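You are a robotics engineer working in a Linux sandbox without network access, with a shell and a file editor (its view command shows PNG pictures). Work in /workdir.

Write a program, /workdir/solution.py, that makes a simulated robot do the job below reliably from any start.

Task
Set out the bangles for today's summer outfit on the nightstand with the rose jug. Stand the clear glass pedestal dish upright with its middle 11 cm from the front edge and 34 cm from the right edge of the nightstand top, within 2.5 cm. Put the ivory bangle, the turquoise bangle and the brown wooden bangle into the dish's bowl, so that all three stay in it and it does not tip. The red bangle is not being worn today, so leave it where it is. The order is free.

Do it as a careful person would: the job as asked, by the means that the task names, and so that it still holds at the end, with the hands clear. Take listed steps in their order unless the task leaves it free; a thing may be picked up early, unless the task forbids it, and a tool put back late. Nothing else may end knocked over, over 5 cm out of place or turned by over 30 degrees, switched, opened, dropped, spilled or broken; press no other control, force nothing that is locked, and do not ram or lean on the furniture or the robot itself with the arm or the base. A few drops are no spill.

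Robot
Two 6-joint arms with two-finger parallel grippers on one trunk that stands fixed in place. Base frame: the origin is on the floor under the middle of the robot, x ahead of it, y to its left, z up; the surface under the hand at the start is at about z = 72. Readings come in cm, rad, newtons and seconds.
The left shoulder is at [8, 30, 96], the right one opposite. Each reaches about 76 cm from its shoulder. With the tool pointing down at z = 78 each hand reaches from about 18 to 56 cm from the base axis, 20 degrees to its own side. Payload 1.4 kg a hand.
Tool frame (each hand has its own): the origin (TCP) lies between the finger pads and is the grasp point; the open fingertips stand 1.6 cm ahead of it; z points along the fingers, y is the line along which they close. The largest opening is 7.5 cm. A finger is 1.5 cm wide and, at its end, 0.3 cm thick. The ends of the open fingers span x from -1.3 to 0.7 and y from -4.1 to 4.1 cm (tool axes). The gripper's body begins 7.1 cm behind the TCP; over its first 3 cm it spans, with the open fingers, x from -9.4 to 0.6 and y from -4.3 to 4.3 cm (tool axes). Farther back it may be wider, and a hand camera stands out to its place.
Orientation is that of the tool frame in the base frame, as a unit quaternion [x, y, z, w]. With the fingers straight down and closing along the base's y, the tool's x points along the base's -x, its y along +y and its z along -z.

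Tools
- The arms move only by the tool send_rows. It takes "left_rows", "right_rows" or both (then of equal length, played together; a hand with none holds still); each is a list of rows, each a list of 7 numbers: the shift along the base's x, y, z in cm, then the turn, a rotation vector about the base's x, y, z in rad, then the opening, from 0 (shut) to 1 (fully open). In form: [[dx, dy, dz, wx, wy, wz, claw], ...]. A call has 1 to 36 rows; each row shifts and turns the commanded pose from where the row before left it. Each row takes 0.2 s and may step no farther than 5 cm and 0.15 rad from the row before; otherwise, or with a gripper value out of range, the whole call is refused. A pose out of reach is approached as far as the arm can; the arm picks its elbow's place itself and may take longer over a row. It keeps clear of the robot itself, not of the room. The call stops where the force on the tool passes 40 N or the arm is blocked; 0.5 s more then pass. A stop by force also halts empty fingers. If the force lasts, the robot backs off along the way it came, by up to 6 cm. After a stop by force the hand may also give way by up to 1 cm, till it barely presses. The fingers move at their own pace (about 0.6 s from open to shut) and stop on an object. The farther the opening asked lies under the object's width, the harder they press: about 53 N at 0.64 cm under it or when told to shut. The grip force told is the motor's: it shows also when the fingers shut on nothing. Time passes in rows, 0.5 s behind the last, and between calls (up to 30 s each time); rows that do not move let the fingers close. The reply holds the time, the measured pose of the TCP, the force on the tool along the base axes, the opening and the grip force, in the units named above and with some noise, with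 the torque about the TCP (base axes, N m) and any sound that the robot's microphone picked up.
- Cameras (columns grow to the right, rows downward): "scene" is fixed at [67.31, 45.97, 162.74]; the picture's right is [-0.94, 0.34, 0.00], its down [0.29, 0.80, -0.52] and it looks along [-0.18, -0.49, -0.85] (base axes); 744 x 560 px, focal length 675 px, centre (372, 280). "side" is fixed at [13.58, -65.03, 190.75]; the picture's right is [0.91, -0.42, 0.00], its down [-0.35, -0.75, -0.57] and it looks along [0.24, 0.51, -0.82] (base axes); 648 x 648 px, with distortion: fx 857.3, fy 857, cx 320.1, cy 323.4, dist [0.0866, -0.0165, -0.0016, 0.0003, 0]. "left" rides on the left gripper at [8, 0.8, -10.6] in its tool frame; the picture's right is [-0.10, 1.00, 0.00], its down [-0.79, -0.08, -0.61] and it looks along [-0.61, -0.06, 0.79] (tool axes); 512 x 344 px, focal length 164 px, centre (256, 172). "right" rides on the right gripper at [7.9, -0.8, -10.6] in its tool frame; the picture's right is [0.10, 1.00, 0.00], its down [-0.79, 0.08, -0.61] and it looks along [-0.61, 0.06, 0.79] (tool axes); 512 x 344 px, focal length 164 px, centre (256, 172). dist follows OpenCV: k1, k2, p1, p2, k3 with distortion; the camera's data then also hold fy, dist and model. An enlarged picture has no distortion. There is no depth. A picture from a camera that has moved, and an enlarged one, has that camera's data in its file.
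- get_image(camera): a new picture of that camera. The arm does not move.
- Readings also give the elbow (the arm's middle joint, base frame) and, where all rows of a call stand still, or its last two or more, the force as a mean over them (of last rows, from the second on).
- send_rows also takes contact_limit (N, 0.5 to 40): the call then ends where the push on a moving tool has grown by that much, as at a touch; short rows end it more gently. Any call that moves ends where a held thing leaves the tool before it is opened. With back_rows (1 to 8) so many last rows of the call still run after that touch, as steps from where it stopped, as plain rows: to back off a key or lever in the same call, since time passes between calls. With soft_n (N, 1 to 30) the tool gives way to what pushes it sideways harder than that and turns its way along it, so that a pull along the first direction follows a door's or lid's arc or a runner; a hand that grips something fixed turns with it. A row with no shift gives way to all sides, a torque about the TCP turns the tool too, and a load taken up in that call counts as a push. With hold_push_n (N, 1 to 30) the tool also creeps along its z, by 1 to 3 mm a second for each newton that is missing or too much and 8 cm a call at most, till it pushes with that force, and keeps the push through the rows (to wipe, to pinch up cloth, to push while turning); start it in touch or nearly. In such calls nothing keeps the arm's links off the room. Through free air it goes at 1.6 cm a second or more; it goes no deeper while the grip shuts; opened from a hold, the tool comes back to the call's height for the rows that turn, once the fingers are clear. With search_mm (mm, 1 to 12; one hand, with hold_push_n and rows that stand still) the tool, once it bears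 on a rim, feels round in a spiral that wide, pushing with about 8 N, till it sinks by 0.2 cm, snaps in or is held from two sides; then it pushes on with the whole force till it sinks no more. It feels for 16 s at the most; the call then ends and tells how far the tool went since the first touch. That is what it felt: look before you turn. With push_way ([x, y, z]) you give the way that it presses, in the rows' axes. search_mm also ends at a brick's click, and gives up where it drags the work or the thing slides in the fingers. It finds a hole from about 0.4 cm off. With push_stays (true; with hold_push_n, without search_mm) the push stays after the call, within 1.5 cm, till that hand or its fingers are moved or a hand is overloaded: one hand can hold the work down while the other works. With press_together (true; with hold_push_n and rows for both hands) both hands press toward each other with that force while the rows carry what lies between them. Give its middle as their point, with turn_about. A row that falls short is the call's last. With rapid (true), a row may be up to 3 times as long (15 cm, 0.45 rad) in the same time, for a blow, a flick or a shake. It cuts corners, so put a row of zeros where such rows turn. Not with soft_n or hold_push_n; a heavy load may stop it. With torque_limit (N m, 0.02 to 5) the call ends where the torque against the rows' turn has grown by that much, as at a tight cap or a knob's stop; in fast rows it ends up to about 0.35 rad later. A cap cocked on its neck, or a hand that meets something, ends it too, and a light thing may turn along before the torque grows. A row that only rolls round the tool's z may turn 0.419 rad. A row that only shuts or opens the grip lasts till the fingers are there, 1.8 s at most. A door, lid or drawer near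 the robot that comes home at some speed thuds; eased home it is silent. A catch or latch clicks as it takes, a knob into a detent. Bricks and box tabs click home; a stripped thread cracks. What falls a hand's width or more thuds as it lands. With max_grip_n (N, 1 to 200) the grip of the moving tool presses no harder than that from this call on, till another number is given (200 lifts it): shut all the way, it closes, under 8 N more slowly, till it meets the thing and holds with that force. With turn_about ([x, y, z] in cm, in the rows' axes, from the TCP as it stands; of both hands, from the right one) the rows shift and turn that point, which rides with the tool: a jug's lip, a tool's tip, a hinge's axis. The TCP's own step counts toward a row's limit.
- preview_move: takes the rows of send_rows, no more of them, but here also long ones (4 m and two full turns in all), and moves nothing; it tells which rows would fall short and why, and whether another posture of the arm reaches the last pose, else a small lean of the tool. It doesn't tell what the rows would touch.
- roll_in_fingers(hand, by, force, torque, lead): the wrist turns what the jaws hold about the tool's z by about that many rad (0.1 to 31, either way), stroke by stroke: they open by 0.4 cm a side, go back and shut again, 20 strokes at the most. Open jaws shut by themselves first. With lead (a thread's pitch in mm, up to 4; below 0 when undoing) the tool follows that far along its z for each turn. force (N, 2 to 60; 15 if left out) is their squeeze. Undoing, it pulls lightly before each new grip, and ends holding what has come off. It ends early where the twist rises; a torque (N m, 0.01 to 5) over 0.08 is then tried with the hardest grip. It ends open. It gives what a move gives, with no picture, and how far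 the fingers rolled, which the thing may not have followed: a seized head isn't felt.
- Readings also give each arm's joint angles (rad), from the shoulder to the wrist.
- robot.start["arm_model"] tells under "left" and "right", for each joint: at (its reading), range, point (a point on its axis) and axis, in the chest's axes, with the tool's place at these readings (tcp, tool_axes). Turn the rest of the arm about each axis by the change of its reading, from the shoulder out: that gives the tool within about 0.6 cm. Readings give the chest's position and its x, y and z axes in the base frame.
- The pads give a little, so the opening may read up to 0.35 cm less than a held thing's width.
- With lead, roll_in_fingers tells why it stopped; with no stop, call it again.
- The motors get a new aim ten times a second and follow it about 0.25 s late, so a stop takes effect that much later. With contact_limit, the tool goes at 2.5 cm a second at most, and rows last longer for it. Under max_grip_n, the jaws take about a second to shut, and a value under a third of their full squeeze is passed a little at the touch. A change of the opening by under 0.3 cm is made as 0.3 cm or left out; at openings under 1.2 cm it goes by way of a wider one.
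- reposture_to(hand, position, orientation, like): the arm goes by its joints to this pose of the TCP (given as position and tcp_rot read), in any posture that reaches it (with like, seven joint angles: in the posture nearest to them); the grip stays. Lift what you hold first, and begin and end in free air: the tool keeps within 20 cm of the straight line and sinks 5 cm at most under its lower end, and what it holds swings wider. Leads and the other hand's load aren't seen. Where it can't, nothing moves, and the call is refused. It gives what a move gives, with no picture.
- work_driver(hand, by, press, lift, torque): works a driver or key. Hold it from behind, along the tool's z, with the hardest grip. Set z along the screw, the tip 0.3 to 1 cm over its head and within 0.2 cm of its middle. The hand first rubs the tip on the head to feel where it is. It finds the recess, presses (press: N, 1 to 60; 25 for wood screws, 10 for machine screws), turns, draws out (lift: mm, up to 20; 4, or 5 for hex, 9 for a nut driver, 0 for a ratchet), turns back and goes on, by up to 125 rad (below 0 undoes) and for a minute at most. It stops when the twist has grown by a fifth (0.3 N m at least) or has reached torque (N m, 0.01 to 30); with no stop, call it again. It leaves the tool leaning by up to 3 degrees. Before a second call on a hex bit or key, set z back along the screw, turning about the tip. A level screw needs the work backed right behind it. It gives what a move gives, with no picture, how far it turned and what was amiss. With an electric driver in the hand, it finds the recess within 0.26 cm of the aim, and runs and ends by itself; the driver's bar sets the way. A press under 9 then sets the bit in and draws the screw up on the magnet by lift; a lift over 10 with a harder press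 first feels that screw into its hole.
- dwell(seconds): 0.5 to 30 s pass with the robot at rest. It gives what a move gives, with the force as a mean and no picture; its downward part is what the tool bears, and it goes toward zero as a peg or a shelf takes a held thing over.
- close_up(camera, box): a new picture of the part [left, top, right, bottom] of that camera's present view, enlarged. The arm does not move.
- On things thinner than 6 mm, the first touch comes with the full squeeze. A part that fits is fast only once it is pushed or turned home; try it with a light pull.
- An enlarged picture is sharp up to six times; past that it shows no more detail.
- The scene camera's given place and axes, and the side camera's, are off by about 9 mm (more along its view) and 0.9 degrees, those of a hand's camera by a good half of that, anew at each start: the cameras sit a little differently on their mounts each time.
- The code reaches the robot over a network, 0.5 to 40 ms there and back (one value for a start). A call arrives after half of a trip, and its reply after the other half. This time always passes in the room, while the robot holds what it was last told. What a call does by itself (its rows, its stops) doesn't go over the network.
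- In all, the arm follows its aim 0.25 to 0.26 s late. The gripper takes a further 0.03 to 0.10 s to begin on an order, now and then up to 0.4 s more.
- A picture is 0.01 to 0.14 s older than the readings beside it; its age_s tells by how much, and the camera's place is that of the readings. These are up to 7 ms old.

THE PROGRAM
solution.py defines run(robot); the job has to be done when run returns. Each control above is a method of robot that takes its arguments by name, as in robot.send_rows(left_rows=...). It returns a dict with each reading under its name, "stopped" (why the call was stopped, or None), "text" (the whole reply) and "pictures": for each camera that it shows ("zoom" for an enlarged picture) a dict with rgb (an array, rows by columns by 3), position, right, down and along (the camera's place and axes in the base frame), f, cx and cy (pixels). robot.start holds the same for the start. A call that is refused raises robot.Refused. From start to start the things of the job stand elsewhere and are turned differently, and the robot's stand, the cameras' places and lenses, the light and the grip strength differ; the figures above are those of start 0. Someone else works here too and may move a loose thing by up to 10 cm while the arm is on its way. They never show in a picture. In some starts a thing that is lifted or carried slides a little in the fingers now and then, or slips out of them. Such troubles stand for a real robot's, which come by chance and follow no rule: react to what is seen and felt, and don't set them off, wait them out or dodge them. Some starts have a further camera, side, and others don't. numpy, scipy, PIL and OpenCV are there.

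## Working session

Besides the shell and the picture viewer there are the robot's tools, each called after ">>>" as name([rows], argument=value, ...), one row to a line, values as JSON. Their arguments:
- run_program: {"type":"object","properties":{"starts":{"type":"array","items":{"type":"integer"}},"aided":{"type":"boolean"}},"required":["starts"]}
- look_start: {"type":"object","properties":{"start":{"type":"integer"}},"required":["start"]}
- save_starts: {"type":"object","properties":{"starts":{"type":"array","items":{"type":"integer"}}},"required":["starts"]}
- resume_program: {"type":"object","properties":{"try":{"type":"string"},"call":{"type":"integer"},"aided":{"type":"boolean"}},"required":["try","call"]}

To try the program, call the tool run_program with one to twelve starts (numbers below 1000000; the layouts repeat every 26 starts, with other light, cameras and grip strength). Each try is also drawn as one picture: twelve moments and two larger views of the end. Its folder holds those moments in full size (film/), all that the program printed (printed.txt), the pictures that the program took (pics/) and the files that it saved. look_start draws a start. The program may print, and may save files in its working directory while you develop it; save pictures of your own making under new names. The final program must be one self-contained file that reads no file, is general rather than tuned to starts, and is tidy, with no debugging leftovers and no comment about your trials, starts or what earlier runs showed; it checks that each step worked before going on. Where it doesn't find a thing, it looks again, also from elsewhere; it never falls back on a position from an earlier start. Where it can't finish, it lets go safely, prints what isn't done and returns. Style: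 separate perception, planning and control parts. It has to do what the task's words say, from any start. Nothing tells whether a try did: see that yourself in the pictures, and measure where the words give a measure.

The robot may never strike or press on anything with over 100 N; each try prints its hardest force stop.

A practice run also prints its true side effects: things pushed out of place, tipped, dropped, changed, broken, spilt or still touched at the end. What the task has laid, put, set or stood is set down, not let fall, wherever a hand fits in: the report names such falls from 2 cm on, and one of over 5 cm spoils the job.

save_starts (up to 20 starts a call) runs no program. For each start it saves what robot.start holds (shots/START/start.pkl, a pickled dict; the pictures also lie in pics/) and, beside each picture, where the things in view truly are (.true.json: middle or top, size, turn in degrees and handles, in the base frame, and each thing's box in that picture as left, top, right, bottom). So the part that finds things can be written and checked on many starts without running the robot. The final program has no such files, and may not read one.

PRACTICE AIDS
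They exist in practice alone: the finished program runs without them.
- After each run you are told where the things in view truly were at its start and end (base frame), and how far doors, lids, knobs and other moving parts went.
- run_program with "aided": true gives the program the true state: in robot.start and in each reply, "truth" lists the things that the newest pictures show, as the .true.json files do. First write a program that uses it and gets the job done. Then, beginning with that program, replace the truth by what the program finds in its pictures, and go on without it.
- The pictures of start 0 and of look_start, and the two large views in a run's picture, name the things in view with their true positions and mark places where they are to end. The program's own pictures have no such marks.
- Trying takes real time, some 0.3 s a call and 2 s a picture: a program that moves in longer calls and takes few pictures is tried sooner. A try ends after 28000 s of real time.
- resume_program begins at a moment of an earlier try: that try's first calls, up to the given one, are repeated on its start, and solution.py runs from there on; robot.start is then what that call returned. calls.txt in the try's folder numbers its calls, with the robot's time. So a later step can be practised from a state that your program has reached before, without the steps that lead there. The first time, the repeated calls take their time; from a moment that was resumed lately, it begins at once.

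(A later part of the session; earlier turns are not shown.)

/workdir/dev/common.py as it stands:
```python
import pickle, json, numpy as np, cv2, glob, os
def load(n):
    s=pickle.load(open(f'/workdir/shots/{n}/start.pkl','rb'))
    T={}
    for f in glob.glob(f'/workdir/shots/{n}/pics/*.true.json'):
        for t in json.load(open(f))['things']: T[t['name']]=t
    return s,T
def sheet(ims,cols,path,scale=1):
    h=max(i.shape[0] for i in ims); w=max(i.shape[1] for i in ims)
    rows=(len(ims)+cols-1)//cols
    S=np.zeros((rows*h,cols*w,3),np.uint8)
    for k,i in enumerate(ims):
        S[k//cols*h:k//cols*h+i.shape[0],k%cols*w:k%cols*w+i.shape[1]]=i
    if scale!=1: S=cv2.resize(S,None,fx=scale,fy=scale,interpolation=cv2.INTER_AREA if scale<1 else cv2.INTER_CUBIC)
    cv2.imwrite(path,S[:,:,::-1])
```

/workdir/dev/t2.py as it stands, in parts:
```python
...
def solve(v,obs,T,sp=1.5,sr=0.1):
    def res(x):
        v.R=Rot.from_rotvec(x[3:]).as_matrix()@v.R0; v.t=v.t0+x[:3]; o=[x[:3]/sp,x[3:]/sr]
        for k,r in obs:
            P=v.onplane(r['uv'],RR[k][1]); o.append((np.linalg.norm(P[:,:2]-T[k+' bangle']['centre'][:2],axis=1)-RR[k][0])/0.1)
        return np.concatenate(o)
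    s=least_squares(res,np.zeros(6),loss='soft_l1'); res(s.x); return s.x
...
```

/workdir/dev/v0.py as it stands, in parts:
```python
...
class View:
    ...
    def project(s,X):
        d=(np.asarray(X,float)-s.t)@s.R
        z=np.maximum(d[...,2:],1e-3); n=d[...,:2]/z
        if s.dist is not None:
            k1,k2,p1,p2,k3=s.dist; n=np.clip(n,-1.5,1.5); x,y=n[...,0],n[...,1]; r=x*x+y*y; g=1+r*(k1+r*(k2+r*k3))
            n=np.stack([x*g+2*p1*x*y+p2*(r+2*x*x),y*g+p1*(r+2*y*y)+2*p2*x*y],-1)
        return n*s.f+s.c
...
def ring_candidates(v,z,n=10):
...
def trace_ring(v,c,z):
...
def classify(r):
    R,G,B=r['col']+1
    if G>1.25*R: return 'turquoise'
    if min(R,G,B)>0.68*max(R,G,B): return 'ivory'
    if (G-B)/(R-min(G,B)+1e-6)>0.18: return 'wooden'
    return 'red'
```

```bash
cd /workdir; head -78 runs/004_start10/printed.txt | cut -c1-170; cd dev;  python3 -c "
from common import *
fs=sorted(glob.glob('../runs/004_start10/pics/*zoom.png'))
sheet([cv2.imread(f)[:,:,::-1] for f in fs],2,'../view/a.png')
"
```

```text
/workdir/runs/004_start10 True
[0, 0, 0, 0, 0, 0, 1] 1 -> 0.8 [39.68, -30.3, 88.44] [-0.34  0.    0.  ] [0.2, -0.1, 0.0] 7.51 None [] 0.44
[0, 0, 0, 0, 0, 0, 1] 1 -> 1.5 [39.68, -30.3, 88.44] [-0.34  0.    0.  ] [-0.4, 0.1, -0.3] 7.51 None [] 0.41
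[0, 0, 0, 0, 0, 0, 1] 1 -> 2.2 [39.68, -30.3, 88.44] [-0.34  0.    0.  ] [-0.1, 0.6, -0.2] 7.51 None [] 0.45
[0, 0, 1, 0, 0, 0, 1] 3 -> 3.4 [39.47, -30.26, 90.85] [-0.34  1.03  0.  ] [-0.6, -0.2, -1.7] 7.51 None [] 0.73
[0, 0, 0, 0, 0, 0, 1] 3 -> 4.5 [39.49, -30.26, 90.86] [-0.34  1.03  0.  ] [-0.8, -0.6, -1.8] 7.51 None [] 0.66
[0, 0, -1, 0, 0, 0, 1] 3 -> 5.6 [39.75, -30.27, 88.89] [-0.34 -0.57  0.  ] [-3.9, -1.0, 1.1] 7.51 None [] 0.81
[0, 0, 0, 0, 0, 0, 1] 3 -> 6.8 [39.74, -30.28, 88.89] [-0.34 -0.57  0.  ] [-0.2, -0.2, 1.5] 7.51 None [] 1.08
[0, 0, 1, 0, 0, 0, 1] 3 -> 7.9 [39.42, -30.26, 90.82] [-0.46  1.03  0.  ] [-2.7, 0.6, -2.5] 7.51 None [] 0.79
[0, 0, 0, 0, 0, 0, 1] 3 -> 9.0 [39.44, -30.29, 90.82] [-0.46  1.03  0.  ] [0.1, 0.7, -1.3] 7.51 None [] 0.85
[0, 0, -1, 0, 0, 0, 1] 3 -> 10.2 [39.87, -30.32, 89.06] [-0.34 -0.69  0.  ] [0.2, 0.6, 1.5] 7.51 None [] 0.82
[0, 0, 0, 0, 0, 0, 1] 3 -> 11.3 [39.86, -30.31, 89.05] [-0.34 -0.69  0.  ] [0.4, -1.0, 1.6] 7.51 None [] 0.68
[0, 0, 0.2, 0, 0, 0, 1] 1 -> 12.0 [39.85, -30.29, 89.04] [-0.34 -0.57  0.  ] [-1.6, -0.3, 0.7] 7.51 None [] 0.73
[0, 0, 0.2, 0, 0, 0, 1] 1 -> 12.8 [39.77, -30.28, 89.07] [-0.46 -0.46  0.  ] [-2.3, -0.7, 1.2] 7.51 None [] 0.49
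[0, 0, 0.2, 0, 0, 0, 1] 1 -> 13.5 [39.64, -30.3, 89.09] [-0.46 -0.23  0.  ] [-2.4, 0.4, -2.0] 7.51 None [] 0.44
[0, 0, 0.2, 0, 0, 0, 1] 1 -> 14.2 [39.56, -30.29, 89.12] [-0.34  0.    0.  ] [-2.9, -0.3, -2.0] 7.51 None [] 0.46
[0, 0, 0.2, 0, 0, 0, 1] 1 -> 15.0 [39.5, -30.23, 89.21] [-0.46  0.34  0.11] [-4.7, -0.3, -1.7] 7.51 None [] 0.52
[0, 0, 0.2, 0, 0, 0, 1] 1 -> 15.7 [39.59, -30.31, 89.5] [-0.46  0.23  0.  ] [2.2, 0.1, -0.9] 7.51 None [] 0.55
[0, 0.2, 0, 0, 0, 0, 1] 1 -> 16.4 [39.56, -30.19, 89.5] [-0.46  0.23  0.11] [-4.2, -0.3, -1.8] 7.51 None [] 0.43
[0, 0.2, 0, 0, 0, 0, 1] 1 -> 17.2 [39.59, -30.04, 89.52] [-0.46  0.23  0.11] [-1.7, -1.0, -0.9] 7.51 None [] 0.66
[0, 0.2, 0, 0, 0, 0, 1] 1 -> 17.9 [39.59, -29.8, 89.53] [-0.46  0.23  0.11] [-2.4, -0.4, -1.5] 7.51 None [] 0.57
[0, 0.2, 0, 0, 0, 0, 1] 1 -> 18.6 [39.58, -29.66, 89.53] [-0.46  0.23  0.11] [0.0, 0.2, -0.4] 7.51 None [] 0.49
[0, 0.2, 0, 0, 0, 0, 1] 1 -> 19.4 [39.59, -29.42, 89.53] [-0.46  0.23  0.11] [-0.7, 0.7, -1.4] 7.51 None [] 0.56
[0, 0.2, 0, 0, 0, 0, 1] 1 -> 20.1 [39.56, -29.2, 89.54] [-0.46  0.34  0.11] [-1.2, -1.3, -0.7] 7.51 None [] 0.53
[0, 0.2, 0, 0, 0, 0, 1] 1 -> 20.9 [39.55, -29.03, 89.53] [-0.46  0.34  0.11] [-5.3, -1.1, -1.1] 7.51 None [] 0.63
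[0, 0.2, 0, 0, 0, 0, 1] 1 -> 21.6 [39.53, -28.88, 89.55] [-0.46  0.34  0.11] [-1.0, -2.0, 1.1] 7.51 None [] 0.39
[0, -0.2, 0, 0, 0, 0, 1] 1 -> 22.3 [39.59, -28.92, 89.64] [-0.46  0.23  0.11] [1.2, 0.5, -0.5] 7.51 None [] 0.7
[0, -0.2, 0, 0, 0, 0, 1] 1 -> 23.1 [39.61, -29.03, 89.63] [-0.34  0.23 -0.11] [-2.2, -0.3, -1.2] 7.51 None [] 0.57
[0, -0.2, 0, 0, 0, 0, 1] 1 -> 23.8 [39.61, -29.17, 89.61] [-0.34  0.23  0.  ] [-1.3, 0.9, -0.9] 7.51 None [] 0.58
[0, -0.2, 0, 0, 0, 0, 1] 1 -> 24.5 [39.61, -29.38, 89.63] [-0.34  0.23 -0.11] [0.5, 1.3, 0.6] 7.51 None [] 0.52
[0, -0.2, 0, 0, 0, 0, 1] 1 -> 25.3 [39.63, -29.54, 89.62] [-0.34  0.23 -0.11] [0.9, 0.2, 0.2] 7.51 None [] 0.63
[0, -0.2, 0, 0, 0, 0, 1] 1 -> 26.0 [39.65, -29.73, 89.63] [-0.34  0.23 -0.11] [-2.9, 1.5, 0.3] 7.51 None [] 0.46
[0, -0.2, 0, 0, 0, 0, 1] 1 -> 26.7 [39.63, -29.93, 89.65] [-0.34  0.11 -0.11] [3.6, 0.6, 0.2] 7.51 None [] 0.41
[0, -0.2, 0, 0, 0, 0, 1] 1 -> 27.5 [39.64, -30.18, 89.63] [-0.34  0.23 -0.11] [0.6, 0.8, -1.1] 7.51 None [] 0.82
[0.2, 0, 0, 0, 0, 0, 1] 1 -> 28.2 [39.7, -30.18, 89.68] [-0.34  0.11 -0.11] [-3.3, 0.7, -0.8] 7.51 None [] 0.49
[0.2, 0, 0, 0, 0, 0, 1] 1 -> 28.9 [39.9, -30.17, 89.71] [-0.34 -0.23 -0.11] [-4.9, 1.6, -0.1] 7.51 None [] 0.6
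[0.2, 0, 0, 0, 0, 0, 1] 1 -> 29.7 [40.21, -30.17, 89.85] [-0.34 -0.34 -0.11] [-2.6, -0.1, -1.1] 7.51 None [] 0.6
[0.2, 0, 0, 0, 0, 0, 1] 1 -> 30.4 [40.34, -30.21, 89.83] [-0.34 -0.34 -0.11] [-7.9, 0.4, -1.5] 7.51 None [] 0.46
[0.2, 0, 0, 0, 0, 0, 1] 1 -> 31.1 [40.58, -30.2, 89.77] [-0.34 -0.34 -0.11] [-4.8, 0.5, -0.8] 7.51 None [] 0.4
[0.2, 0, 0, 0, 0, 0, 1] 1 -> 31.9 [40.84, -30.21, 89.83] [-0.46 -0.46 -0.11] [-4.8, 0.4, -0.7] 7.51 None [] 0.59
[0, 0, 0, 0, 0, 0.01, 1] 1 -> 32.6 [40.84, -30.19, 89.8] [-0.46 -0.34  0.11] [-3.4, 0.6, -0.8] 7.51 None [] 0.73
[0, 0, 0, 0, 0, 0.01, 1] 1 -> 33.3 [40.85, -30.19, 89.8] [-0.46 -0.34  0.8 ] [-4.0, 0.9, 0.7] 7.51 None [] 0.51
[0, 0, 0, 0, 0, 0.01, 1] 1 -> 34.1 [40.83, -30.21, 89.85] [-0.46 -0.34  1.49] [-4.6, 0.3, -1.2] 7.51 None [] 0.55
[0, 0, 0, 0, 0, 0.01, 1] 1 -> 34.8 [40.83, -30.25, 89.83] [-0.46 -0.23  2.06] [-3.8, 0.1, -1.3] 7.51 None [] 0.56
[0, 0, 0, 0, 0, 0.01, 1] 1 -> 35.5 [40.96, -30.32, 89.81] [-0.34 -0.46  2.75] [0.5, -0.6, 2.2] 7.51 None [] 0.55
[0, 0, 0, 0, 0, 0.01, 1] 1 -> 36.3 [40.95, -30.31, 89.8] [-0.46 -0.46  2.86] [-1.7, -0.9, 1.8] 7.51 None [] 0.5
[0, 0, 0, 0, 0, 0, 0.6] 1 -> 37.2 [40.86, -30.33, 89.81] [-0.34 -0.34  3.09] [-4.4, 0.3, -0.4] 4.51 None [] 0.49
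[0, 0, 0, 0, 0, 0, 0.4] 1 -> 38.2 [40.86, -30.31, 89.81] [-0.34 -0.34  3.32] [-3.2, 0.2, 0.3] 3.0 None [] 0.64
[0, 0, 0, 0, 0, 0, 0.2] 1 -> 39.2 [40.87, -30.3, 89.81] [-0.34 -0.34  3.21] [-4.0, -0.7, 0.2] 1.52 None [] 0.69
[0, 0, 0, 0, 0, 0, 0] 1 -> 40.1 [40.87, -30.29, 89.81] [-0.34 -0.34  3.21] [-2.4, -0.2, -0.3] 0.0 None [] 0.65
[0, -0.5, -3, 0, 0, 0, 0.3] 4 -> 41.5 [41.13, -32.1, 77.93] [-0.46 -0.57  3.21] [0.7, -0.3, 1.8] 2.18 None [] 1.03
[0, 0, -0.3, 0, 0, 0, 0.3] 20 -> 42.6 [41.1, -32.1, 77.53] [-0.46 -0.34  3.21] [0.4, 0.2, -1.3] 2.18 stopped in row 3 (right hand): the force on the tool changed by as mu
clock: 42.6
left_position: [30.59, 30.02, 88.48]
left_tcp_rot: [0.004, 1.0, 0.003, 0.0]
left_wrist_force: [-1.5, 0.1, -0.9]
left_ft_torque: [0.01, 0.04, -0.02]
left_finger_gap: 7.51
left_grip_force: 0.1
left_joint angles: [0.005, 0.138, 0.0, 2.065, 0.937, 1.578, -0.003]
left_elbow: [11.61, 29.99, 122.1]
right_position: [41.1, -32.1, 77.53]
right_tcp_rot: [-0.028, 1.0, -0.004, 0.003]
right_wrist_force: [0.4, 0.2, -1.3]
right_ft_torque: [-0.02, 0.0, -0.03]
right_finger_gap: 2.18
right_grip_force: 0.2
right_joint angles: [-0.044, 0.695, 0.0, 1.738, 0.703, 1.578, -0.099]
right_elbow: [24.9, -30.78, 116.3]
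right joints allow a turn about the tool's z of: [2.269, -1.92]
chest position: [0.01, 0.01, 95.99]
chest axes: [[1.0, 0.0, 0.0], [0.0, 1.0, 0.0], [0.0, 0.0, 1.0]]
stopped in row 3 (right hand): the force on the tool changed by as much as was asked; the commanded pose now lies on the row's line, as far along as the tool got
[0, 0, 0, 0, 0, 0, 0.3] 3 -> 43.7 [41.1, -32.1, 77.53] [-0.46 -0.34  3.21] [0.1, 0.2, -0.8] 2.18 None [] 1.02
[0, 0, 0.2, 0, 0, 0, 0.3] 1 -> 44.5 [41.07, -32.11, 77.55] [-0.46 -0.23  3.21] [0.6, 0.4, -1.3] 2.18 None [] 0.53
[0, 0, 0.2, 0, 0, 0, 0.3] 1 -> 45.2 [40.92, -32.09, 77.63] [-0.34  0.11  3.21] [0.5, 0.0, -1.8] 2.18 None [] 0.49
[0, 0, 0.2, 0, 0, 0, 0.3] 1 -> 45.9 [40.83, -32.11, 77.7] [-0.34  0.23  3.21] [4.6, 0.3, -3.3] 2.18 None [] 0.58
[0, 0, 0.2, 0, 0, 0, 0.3] 1 -> 46.7 [40.8, -32.09, 77.79] [-0.46  0.46  3.21] [0.6, 0.4, -2.3] 2.18 None [] 0.46
```

View /workdir/view/a.png

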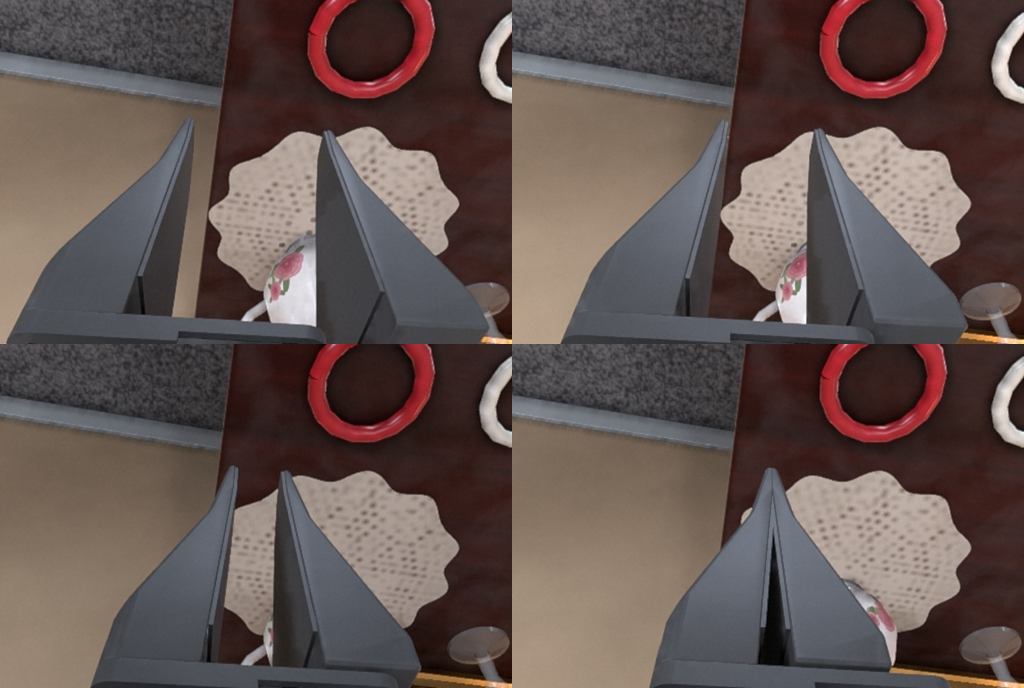

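```bash
cd /workdir/dev; cat > k0.py <<'E'
import numpy as np
from scipy.spatial.transform import Rotation as Rot
def rotv(v): return Rot.from_rotvec(v).as_matrix()
def logr(R): return Rot.from_matrix(R).as_rotvec()
def tool_axes(az,pitch,roll=0.):
    z=np.array([np.sin(pitch)*np.cos(az),np.sin(pitch)*np.sin(az),-np.cos(pitch)]); y=np.array([-np.sin(az),np.cos(az),0.])
    return np.stack([np.cross(y,z),y,z],1)@rotv([0,0,roll])
class Kin:
    def __init__(s,start,hand):
        m=start['arm_model'][hand]; C=np.array(start['chest axes']).T; o=np.array(start['chest position'])
        s.live=[i for i,r in enumerate(m['range']) if r[1]>r[0]]
        s.q0=np.array(m['at'])[s.live]; s.range=np.array(m['range'])[s.live]
        s.pt=np.array(m['point'])[s.live]@C.T+o; s.ax=np.array(m['axis'])[s.live]@C.T
        s.ax/=np.linalg.norm(s.ax,axis=1,keepdims=True)
        s.p=C@m['tcp']+o; s.R=Rot.from_matrix(C@np.array(m['tool_axes']).T).as_matrix()
    def fk(s,q):
        R=np.eye(3); t=np.zeros(3); P=[];A=[]
        for a,p,Ri in zip(s.ax,s.pt,rotv(s.ax*(q-s.q0)[:,None])):
            P.append(R@p+t); A.append(R@a); t=t+R@(p-Ri@p); R=R@Ri
        return R@s.p+t,R@s.R,np.array(P),np.array(A)
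    def ik(s,p,R,q=None,margin=0.05):
        q=(s.q0 if q is None else q).copy()
        for i in range(60):
            pp,RR,P,A=s.fk(q); e=np.r_[p-pp,20*logr(R@RR.T)]
            if np.linalg.norm(e)<0.005: return q
            J=np.vstack([np.cross(A,pp-P).T,20*A.T])
            d=np.linalg.solve(J.T@J+1.0*np.eye(6),J.T@e)
            q=np.clip(q+d*min(1,0.4/abs(d).max()),s.range[:,0]+margin,s.range[:,1]-margin)
        return None
class Arm:
    def __init__(s,robot,hand):
        s.robot=robot; s.hand=hand; s.kin=Kin(robot.start,hand); s.read(robot.start); s.cp=s.p.copy(); s.cR=s.R.copy(); s.open=7.5
    def read(s,r):
        h=s.hand; s.r=r; s.p=np.array(r[h+'_position']); s.R=Rot.from_quat(r[h+'_tcp_rot']).as_matrix(); s.gap=r[h+'_finger_gap']; s.q=np.array(r[h+'_joint angles'])[s.kin.live]; s.F=np.array(r[h+'_wrist_force'])
    def step(s,d,w=np.zeros(3),speed=2.5,turn=0.12,**k):
        n=max(1,int(np.ceil(max(np.linalg.norm(d)/speed,np.linalg.norm(w)/turn))))
        row=[*(np.array(d)/n),*(np.array(w)/n),s.open/7.5]; row=[float(x) for x in row]
        for i in range(0,n,36):
            s.read(s.robot.send_rows(**{s.hand+'_rows':[row]*min(36,n-i)},**k))
            if s.r['stopped']: print('STOP',s.r['stopped']); break
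        s.cp=s.cp+d; s.cR=rotv(w)@s.cR
    def move(s,p,R=None,n=0,tol=0.12,**k):
        R=s.cR if R is None else R; p=np.array(p,float)
        s.step(p-s.cp,logr(R@s.cR.T),**k)
        for i in range(n):
            if np.linalg.norm(p-s.p)<tol: break
            s.step(p-s.p,logr(R@s.R.T),**k)
    def grip(s,w,**k):
        s.open=w; s.step(np.zeros(3),**k)
E
python3 -c "
from common import *; from k0 import *
np.set_printoptions(precision=2,suppress=True,linewidth=160)
s,T=load(0); K=Kin(s,'right')
for d in [(73,-1.5),(73,-11.5),(68,-6.5),(63,-11.5),(52,1.5),(42,-8.5)]:
  a0=np.arctan2(d[1]+30,d[0]-6)
  for da in (0,15):
    o=[]
    for p in (25,30,35,40,45,50,55):
        a=a0+np.radians(da); P=np.array([d[0]-4.7*np.cos(a),d[1]-4.7*np.sin(a),84])
        q=K.ik(P,tool_axes(a,np.radians(p),np.pi/2)); o.append(None if q is None else round(q[2],2))
    print(d,round(np.degrees(a0)),da,o,q)
print(tool_axes(0,0.7,np.pi/2))
K=Kin(s,'left')
for d in [(52,-8.5),(52,1.5),(47,-3.5),(42,1.5)]:
  a=np.arctan2(d[1]-30,d[0]-6)
  for side in (1,-1):
    o=[]
    for p in (10,15,20,25,30,35,40):
        P=np.array([d[0]-3.35*side*np.sin(a),d[1]+3.35*side*np.cos(a),89])
        q=K.ik(P,tool_axes(a,np.radians(p))); o.append(None if q is None else round(q[2],2))
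    print(d,side,o)
"
```

```text
(73, -1.5) 23 0 [None, None, None, np.float64(0.49), np.float64(0.81), np.float64(1.0), np.float64(1.13)] [ 0.32  1.1   1.13 -0.04  1.5   1.52]
(73, -1.5) 23 15 [None, None, None, None, None, np.float64(0.67), np.float64(0.87)] [0.24 1.22 0.87 0.14 1.23 1.32]
(73, -11.5) 15 0 [None, None, np.float64(0.77), np.float64(1.0), np.float64(1.16), np.float64(1.29), np.float64(1.39)] [ 0.18  0.97  1.39 -0.18  1.5   1.52]
(73, -11.5) 15 15 [None, None, None, np.float64(0.7), np.float64(0.92), np.float64(1.07), np.float64(1.19)] [ 0.1   1.06  1.19 -0.03  1.22  1.31]
(68, -6.5) 21 0 [np.float64(0.64), np.float64(0.93), np.float64(1.13), np.float64(1.28), np.float64(1.41), np.float64(1.51), np.float64(1.6)] [ 0.27  0.86  1.6  -0.28  1.5   1.52]
(68, -6.5) 21 15 [None, np.float64(0.62), np.float64(0.89), np.float64(1.08), np.float64(1.22), np.float64(1.34), np.float64(1.43)] [ 0.18  0.94  1.43 -0.14  1.21  1.31]
(63, -11.5) 18 0 [np.float64(1.31), np.float64(1.46), np.float64(1.59), np.float64(1.7), np.float64(1.8), np.float64(1.88), np.float64(1.95)] [ 0.21  0.69  1.95 -0.46  1.48  1.51]
(63, -11.5) 18 15 [np.float64(1.15), np.float64(1.3), np.float64(1.43), np.float64(1.55), np.float64(1.65), np.float64(1.74), np.float64(1.81)] [ 0.11  0.75  1.81 -0.33  1.19  1.29]
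(52, 1.5) 34 0 [np.float64(1.59), np.float64(1.71), np.float64(1.82), np.float64(1.92), np.float64(2.01), np.float64(2.09), np.float64(2.16)] [ 0.48  0.58  2.16 -0.56  1.47  1.5 ]
(52, 1.5) 34 15 [np.float64(1.46), np.float64(1.58), np.float64(1.69), np.float64(1.79), np.float64(1.88), np.float64(1.95), np.float64(2.02)] [ 0.37  0.64  2.02 -0.42  1.18  1.28]
(42, -8.5) 31 0 [np.float64(2.27), np.float64(2.36), np.float64(2.45), np.float64(2.54), np.float64(2.62), np.float64(2.69), np.float64(2.75)] [ 0.35  0.27  2.75 -0.83  1.42  1.46]
(42, -8.5) 31 15 [np.float64(2.17), np.float64(2.25), np.float64(2.34), np.float64(2.41), np.float64(2.49), np.float64(2.55), np.float64(2.61)] [ 0.2   0.32  2.61 -0.66  1.09  1.19]
[[-0.    0.76  0.64]
 [ 1.    0.    0.  ]
 [-0.    0.64 -0.76]]
(52, -8.5) 1 [None, None, None, None, None, np.float64(0.7), np.float64(0.98)]
(52, -8.5) -1 [None, None, None, None, None, np.float64(0.7), np.float64(0.98)]
(52, 1.5) 1 [None, None, np.float64(0.53), np.float64(0.88), np.float64(1.11), np.float64(1.29), np.float64(1.44)]
(52, 1.5) -1 [None, None, np.float64(0.53), np.float64(0.88), np.float64(1.11), np.float64(1.29), np.float64(1.44)]
(47, -3.5) 1 [None, None, np.float64(0.75), np.float64(1.01), np.float64(1.2), np.float64(1.37), np.float64(1.51)]
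(47, -3.5) -1 [None, None, np.float64(0.74), np.float64(1.01), np.float64(1.2), np.float64(1.37), np.float64(1.51)]
(42, 1.5) 1 [np.float64(1.04), np.float64(1.22), np.float64(1.38), np.float64(1.52), np.float64(1.65), np.float64(1.78), np.float64(1.89)]
(42, 1.5) -1 [np.float64(1.04), np.float64(1.22), np.float64(1.38), np.float64(1.52), np.float64(1.65), np.float64(1.78), np.float64(1.89)]
```

```bash
cd /workdir; cat > solution.py <<'E'
import sys; sys.path.insert(0,'/workdir/dev')
from k0 import *; from v0 import *
import pickle
def run(robot):
    T={t['name']:t for t in robot.start['truth']}; D=np.array(T['glass pedestal dish']['centre']); top=np.array(T['right nightstand top']['top'])
    A=Arm(robot,'right'); L=Arm(robot,'left'); log=[]
    def shot(cam,tag,X=None,w=None,prev=None):
        if X is None: p=robot.get_image(camera=cam)['pictures'][cam]
        else:
            v=View(prev); u=v.project(X); h=w*v.f[0]/((X-v.t)@v.R[:,2]); H,W=v.img.shape[:2]
            b=[max(0,u[0]-h),max(0,u[1]-h),min(W,u[0]+h),min(H,u[1]+h)]
            p=robot.close_up(camera=cam,box=[int(x) for x in b])['pictures']['zoom']
        log.append(dict(cam=cam,tag=tag,pic=p,R={k:v for k,v in A.r.items() if k not in('pictures','truth')})); return p
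    A.move([30,-36,92]); L.move([28,36,92])
    for c in ('scene','side'):
        p=shot(c,'full'); shot(c,'dish',D,9,p); shot(c,'table',top+[9,0,0],42,p)
    a=np.arctan2(D[1]+30,D[0]-6); R=tool_axes(a,np.radians(45),np.pi/2)
    G=np.array([D[0]-4.7*np.cos(a),D[1]-4.7*np.sin(a),84])
    for b in (18,12,8,5):
        A.move(G-b*R[:,2],R,n=2); print(b,A.p-(G-b*R[:,2]))
        p=shot('right',f'b{b}'); shot('right',f'b{b}z',D+[0,0,1],9,p)
    shot('scene','pre',G,18,robot.start['pictures']['scene'])
    A.move(G-15*R[:,2],R)
    pickle.dump((T,log),open('log.pkl','wb'))
E
```

```text
(no output)
```

>>> run_program(starts=[0,4,17], aided=true)

```text
start 0: the program ran to its end; ended at 16 s after 29 calls; force stops 0; side effects: none; picture: runs/005_start0/film.png
truly, at the start (base frame, cm): glass pedestal dish middle [68.0, -6.5, 78.4], turned -90.0 degrees; right nightstand top top [45.0, -0.5, 72.0], turned -90.0 degrees; ivory bangle middle [41.7, -14.8, 72.5], turned 10.0 degrees; glass compote top [68.0, -6.5, 80.9], turned -90.0 degrees; turquoise bangle middle [40.7, 9.2, 72.5], turned 176.0 degrees; wooden bangle middle [47.3, 27.8, 72.5], turned 30.0 degrees; red bangle middle [42.0, -28.0, 72.6], turned -90.0 degrees; dried petal ball middle [64.5, -25.5, 84.8], turned -90.0 degrees; right bedside lamp middle [62.8, 20.9, 89.4], turned -90.0 degrees; lace doily middle [60.5, -25.5, 72.0], its own corners [[55.0, -15.2, 72.1], [50.2, -31.0, 72.1], [70.8, -31.0, 72.1], [70.9, -20.0, 72.1]], 100% lying open; rose jug middle [65.1, -27.1, 79.0], turned -70.0 degrees; white octagonal photo frame middle [61.6, 3.4, 81.5], turned -93.0 degrees; right lamp switch middle [69.2, 16.4, 77.1], turned to 12.0 degrees (shut -12.0, open 12.0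)
truly, at the end (base frame, cm): glass pedestal dish middle [68.0, -6.5, 78.4], turned -90.0 degrees; right nightstand top top [45.0, -0.5, 72.0], turned -90.0 degrees; ivory bangle middle [41.7, -14.8, 72.5], turned 10.0 degrees; glass compote top [68.0, -6.5, 80.9], turned -90.0 degrees; turquoise bangle middle [40.7, 9.2, 72.5], turned 176.0 degrees; wooden bangle middle [47.3, 27.8, 72.5], turned 30.0 degrees; dried petal ball middle [64.5, -25.5, 84.8], turned -90.0 degrees; white octagonal photo frame middle [61.6, 3.4, 81.5], turned -93.0 degrees; rose jug middle [65.1, -27.1, 79.0], turned -70.0 degrees; lace doily middle [60.5, -25.5, 72.0], its own corners [[55.0, -15.2, 72.1], [50.2, -31.0, 72.1], [70.8, -31.0, 72.1], [70.9, -20.0, 72.1]], 100% lying open; red bangle middle [42.0, -28.0, 72.6], turned -90.0 degrees; right bedside lamp middle [62.8, 20.9, 89.4], turned -90.0 degrees; right lamp switch middle [69.2, 16.4, 77.1], turned to 12.0 degrees (shut -12.0, open 12.0); right tall rose print middle [78.8, -0.5, 120.6], turned -90.0 degrees
truly, parts that move: right lamp switch turns from -12 (shut) to 12 (open) degrees: 12 at the start, 12 to 12 on the way, 12 at the end
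18 [-0.07 -0.03 -0.4 ]
12 [ 0.03 -0.02  0.04]
8 [0.09 0.13 0.13]
5 [0.18 0.1  0.2 ]

start 4: the program ran to its end; ended at 16 s after 28 calls; force stops 0; side effects: none; picture: runs/005_start4/film.png
truly, at the start (base frame, cm): glass pedestal dish middle [63.0, -11.5, 78.4], turned -90.0 degrees; right nightstand top top [40.0, -5.5, 72.0], turned -90.0 degrees; ivory bangle middle [37.3, -20.0, 72.5], turned -14.0 degrees; glass compote top [63.0, -11.5, 80.9], turned -90.0 degrees; turquoise bangle middle [35.3, 8.4, 72.5], turned 145.0 degrees; wooden bangle middle [42.0, 25.1, 72.5], turned 49.0 degrees; red bangle middle [37.0, -33.0, 72.6], turned -90.0 degrees; dried petal ball middle [59.5, -30.5, 84.8], turned -90.0 degrees; rose jug middle [60.1, -32.1, 79.0], turned -70.0 degrees; lace doily middle [55.5, -30.5, 72.0], its own corners [[50.0, -20.2, 72.1], [45.2, -36.0, 72.1], [65.8, -36.0, 72.1], [65.9, -25.0, 72.1]], 100% lying open; right bedside lamp middle [57.8, 15.9, 89.4], turned -90.0 degrees; right lamp switch middle [64.2, 11.4, 77.1], turned to 12.0 degrees (shut -12.0, open 12.0); white octagonal photo frame middle [56.6, -1.6, 81.5], turned -93.0 degrees; right felt-lined drawer middle [48.3, -5.5, 64.1], slid to 0.0 (shut 0.0, open 27.0)
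truly, at the end (base frame, cm): glass pedestal dish middle [63.0, -11.5, 78.4], turned -90.0 degrees; right nightstand top top [40.0, -5.5, 72.0], turned -90.0 degrees; ivory bangle middle [37.3, -20.0, 72.5], turned -14.0 degrees; glass compote top [63.0, -11.5, 80.9], turned -90.0 degrees; turquoise bangle middle [35.3, 8.4, 72.5], turned 145.0 degrees; wooden bangle middle [42.0, 25.1, 72.5], turned 49.0 degrees; white octagonal photo frame middle [56.6, -1.6, 81.5], turned -93.0 degrees; dried petal ball middle [59.5, -30.5, 84.8], turned -90.0 degrees; rose jug middle [60.1, -32.1, 79.0], turned -70.0 degrees; lace doily middle [55.5, -30.5, 72.0], its own corners [[50.0, -20.2, 72.1], [45.2, -36.0, 72.1], [65.8, -36.0, 72.1], [65.9, -25.0, 72.1]], 100% lying open; red bangle middle [37.0, -33.0, 72.6], turned -90.0 degrees; right felt-lined drawer middle [48.3, -5.5, 64.1], slid to 0.0 (shut 0.0, open 27.0); right bedside lamp middle [57.8, 15.9, 89.4], turned -90.0 degrees; right lamp switch middle [64.2, 11.4, 77.1], turned to 12.0 degrees (shut -12.0, open 12.0); right tall rose print middle [73.8, -5.5, 120.6], turned -90.0 degrees
truly, parts that move: right lamp switch turns from -12 (shut) to 12 (open) degrees: 12 at the start, 12 to 12 on the way, 12 at the end; right felt-lined drawer slides from 0 (shut) to 270 (open) mm: 0 at the start, 0 to 0 on the way, 0 at the end
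18 [0.01 0.02 0.11]
12 [ 0.13 -0.01  0.08]
8 [0.01 0.04 0.03]
5 [ 0.13 -0.01  0.08]

start 17: the program ran to its end; ended at 17 s after 28 calls; force stops 0; side effects: none; picture: runs/005_start17/film.png
truly, at the start (base frame, cm): glass pedestal dish middle [73.0, -1.5, 78.4], turned -90.0 degrees; right nightstand top top [50.0, 4.5, 72.0], turned -90.0 degrees; ivory bangle middle [44.0, -12.8, 72.5], turned 84.0 degrees; glass compote top [73.0, -1.5, 80.9], turned -90.0 degrees; turquoise bangle middle [52.1, 14.6, 72.5], turned 178.0 degrees; wooden bangle middle [45.6, 26.4, 72.5], turned -127.0 degrees; red bangle middle [47.0, -23.0, 72.6], turned -90.0 degrees; right bedside lamp middle [67.8, 25.9, 89.4], turned -90.0 degrees; dried petal ball middle [69.5, -20.5, 84.8], turned -90.0 degrees; lace doily middle [65.5, -20.5, 72.0], its own corners [[60.0, -10.2, 72.1], [55.2, -26.0, 72.1], [75.8, -26.0, 72.1], [75.9, -15.0, 72.1]], 100% lying open; rose jug middle [70.1, -22.1, 79.0], turned -70.0 degrees; white octagonal photo frame middle [66.6, 8.4, 81.5], turned -93.0 degrees; right lamp switch middle [74.2, 21.4, 77.1], turned to 12.0 degrees (shut -12.0, open 12.0); right felt-lined drawer middle [58.3, 4.5, 64.1], slid to 0.0 (shut 0.0, open 27.0)
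truly, at the end (base frame, cm): glass pedestal dish middle [73.0, -1.5, 78.4], turned -90.0 degrees; right nightstand top top [50.0, 4.5, 72.0], turned -90.0 degrees; ivory bangle middle [44.0, -12.8, 72.5], turned 84.0 degrees; glass compote top [73.0, -1.5, 80.9], turned -90.0 degrees; turquoise bangle middle [52.1, 14.6, 72.5], turned 178.0 degrees; wooden bangle middle [45.6, 26.4, 72.5], turned -127.0 degrees; dried petal ball middle [69.5, -20.5, 84.8], turned -90.0 degrees; white octagonal photo frame middle [66.6, 8.4, 81.5], turned -93.0 degrees; rose jug middle [70.1, -22.1, 79.0], turned -70.0 degrees; lace doily middle [65.5, -20.5, 72.0], its own corners [[60.0, -10.2, 72.1], [55.2, -26.0, 72.1], [75.8, -26.0, 72.1], [75.9, -15.0, 72.1]], 100% lying open; red bangle middle [47.0, -23.0, 72.6], turned -90.0 degrees; right felt-lined drawer middle [58.3, 4.5, 64.1], slid to 0.0 (shut 0.0, open 27.0); right bedside lamp middle [67.8, 25.9, 89.4], turned -90.0 degrees; right lamp switch middle [74.2, 21.4, 77.1], turned to 12.0 degrees (shut -12.0, open 12.0); right pull-out tray middle [62.8, 4.5, 58.3], slid to 0.0 (shut 0.0, open 26.0); right tall rose print middle [83.8, 4.5, 120.6], turned -90.0 degrees
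truly, parts that move: right lamp switch turns from -12 (shut) to 12 (open) degrees: 12 at the start, 12 to 12 on the way, 12 at the end; right felt-lined drawer slides from 0 (shut) to 270 (open) mm: 0 at the start, 0 to 0 on the way, 0 at the end; right pull-out tray slides from 0 (shut) to 260 (open) mm: 0 at the start, 0 to 0 on the way, 0 at the end
18 [ 0.07  0.05 -0.07]
12 [0.11 0.01 0.  ]
8 [-0.03  0.01 -0.04]
5 [ 0.02 -0.06 -0.04]
```

```bash
cd /workdir/dev;  python3 -c "
from common import *
ims=[]
for n in (0,4,17):
    T,log=pickle.load(open(f'../runs/005_start{n}/log.pkl','rb'))
    ims+=[l['pic']['rgb'] for l in log if l['tag'] in ('b18','b12','b12z','b5z')]
sheet(ims,4,'../view/a.png',0.95)
ims=[]
for n in (0,4,17):
    T,log=pickle.load(open(f'../runs/005_start{n}/log.pkl','rb'))
    ims+=[l['pic']['rgb'] for l in log if l['tag'] in ('dish','pre')]
sheet(ims,3,'../view/b.png',0.65)
"
```

```text
(no output)
```

View /workdir/view/a.png

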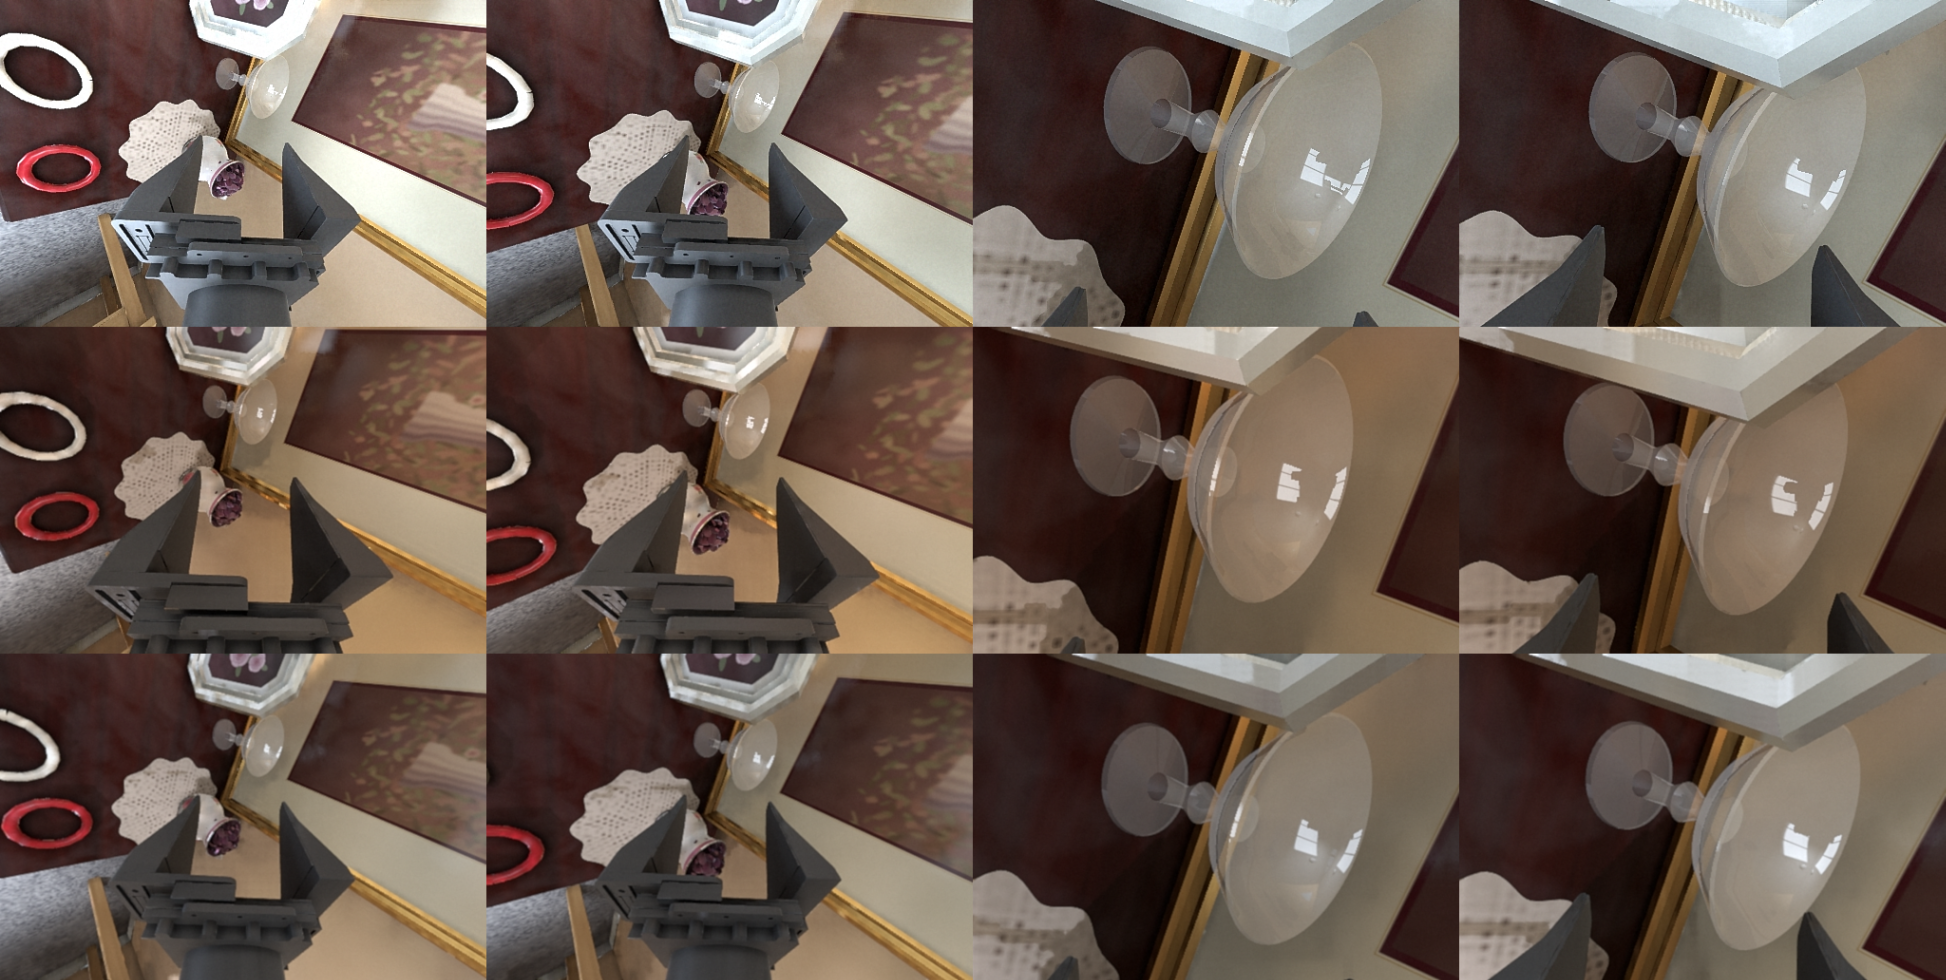

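View /workdir/view/b.png

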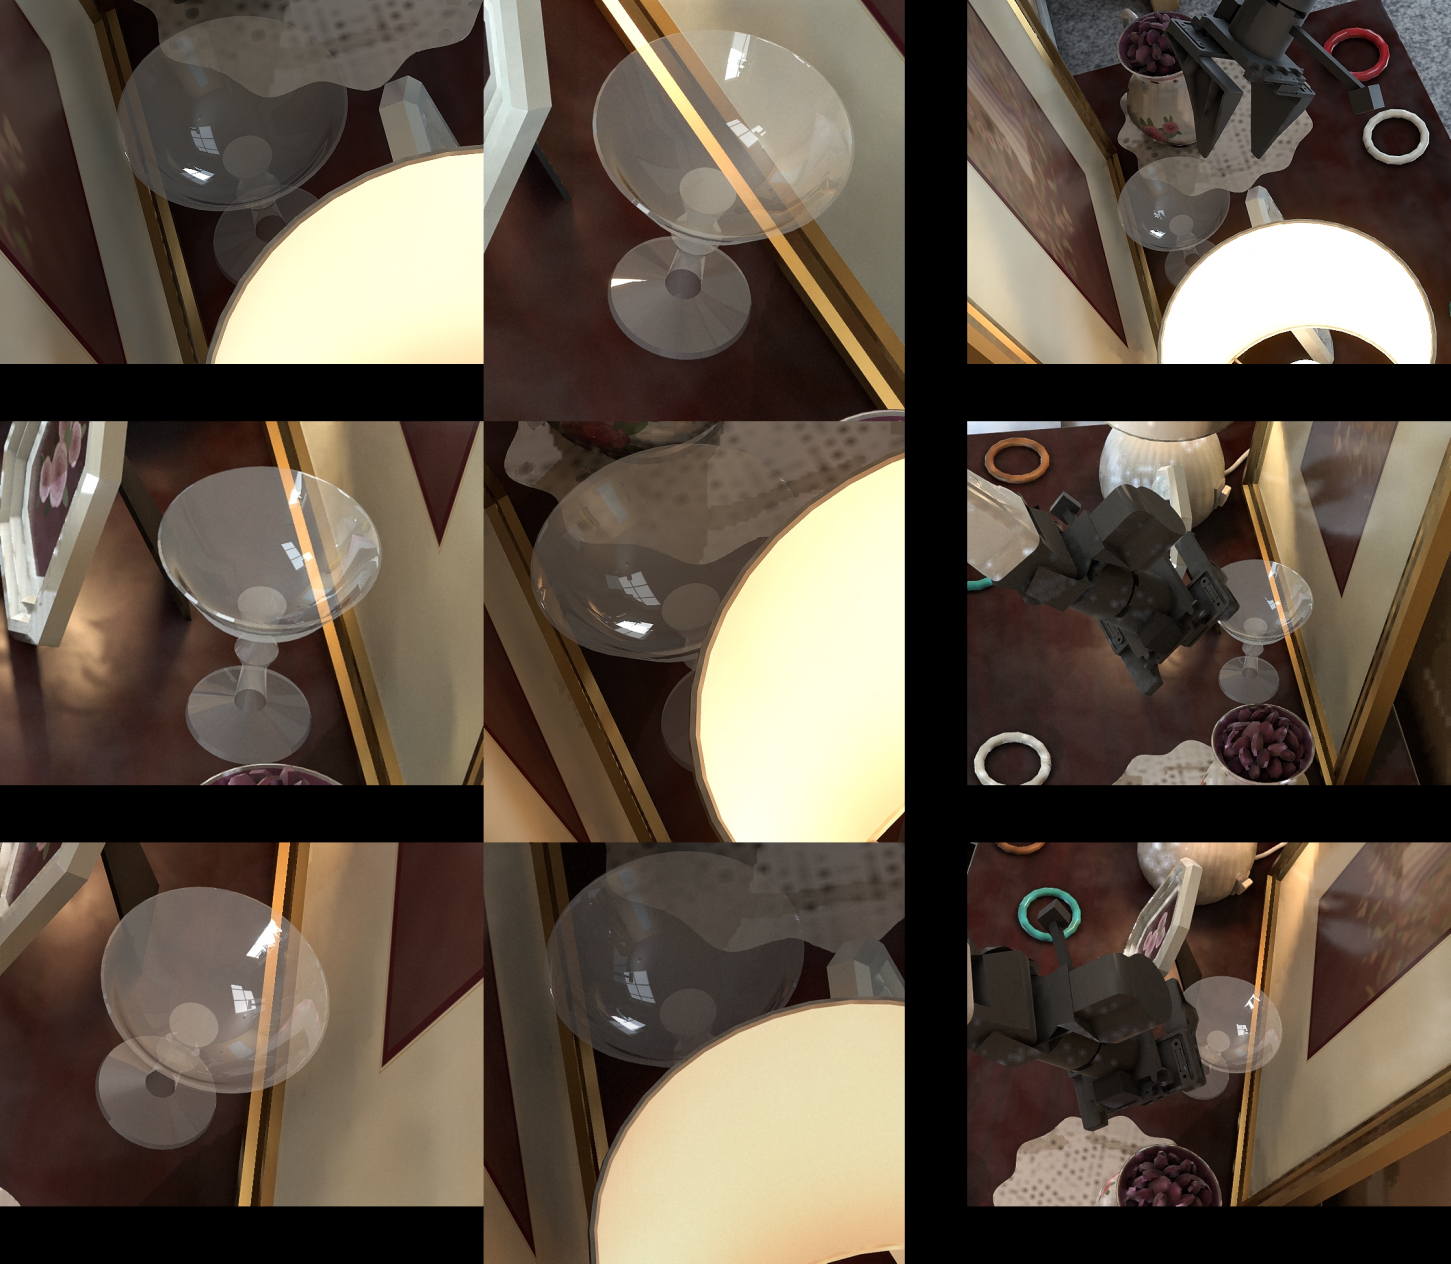

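```bash
cd /workdir/dev; cat > t3.py <<'E'
from common import *; from v0 import *; from t2 import solve
views=[]
def rings(v):
    obs=[]
    for p,sc in ring_candidates(v,72.5):
        r=trace_ring(v,p,72.5)
        if r and r['cov']>0.6 and abs(r['R']-3.4)<.7: obs.append((classify(r),r))
    return obs
for n in (0,4,17):
    T,log=pickle.load(open(f'../runs/005_start{n}/log.pkl','rb')); D=np.array(T['glass pedestal dish']['centre']); D[2]=72
    for c in ('scene','side'):
        g=lambda t:View([l for l in log if l['cam']==c and l['tag']==t][0]['pic'])
        v=g('table'); o=rings(v); x=solve(v,o,T,1.,.02); print(n,c,len(o),x[:3],np.degrees(x[3:]))
        z=g('dish'); z.R=v.R.copy(); z.t=v.t-D; views.append(z)
    g=lambda t:View([l for l in log if l['tag']==t][0]['pic'])
    v=g('b18'); o=rings(v); x=solve(v,o,T); print(n,'hand',len(o),x[:3],np.degrees(x[3:]))
    for t in ('b18z','b12z','b5z'):
        z=g(t); z.R=Rot.from_rotvec(x[3:]).as_matrix()@z.R; z.t=z.t+x[:3]-D; views.append(z)
pickle.dump(views,open('dviews.pkl','wb'))
ims=[]
th=np.linspace(0,2*np.pi,60,endpoint=False); e=np.stack([np.cos(th),np.sin(th),0*th],1)
for k in (1,5,10,2,4,14):
    v=views[k]; im=v.rgb.copy()
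    for r,z in ((5.3,12.6),(3.2,0.3),(1.2,8.9)):
        for u in v.project(e*r+[0,0,z]): cv2.circle(im,tuple(np.round(u).astype(int)),1,(0,255,0),-1)
    ims.append(im)
sheet(ims,3,'../view/a.png',0.8)
E
python3 t3.py
```

```text
0 scene 4 [ 0.03 -0.11 -0.28] [ 0.09 -0.31  0.05]
0 side 2 [-0.26 -0.71  0.27] [0.32 0.01 0.06]
0 hand 2 [ 0.38 -0.14 -0.33] [-1.77  0.66 -1.72]
4 scene 2 [ 0.07 -0.24  0.86] [0.3  0.17 0.2 ]
4 side 4 [ 0.1  -0.17 -0.09] [-0.02 -0.09  0.05]
4 hand 2 [ 0.88 -0.53 -0.42] [ 2.03 -1.71 -3.37]
17 scene 4 [0.64 0.39 0.94] [ 0.1  -1.62  0.51]
17 side 4 [-0.2   0.93  0.19] [ 0.03 -0.04  0.1 ]
17 hand 1 [ 0.15 -0.05 -0.02] [-0.32  1.63  0.71]
```

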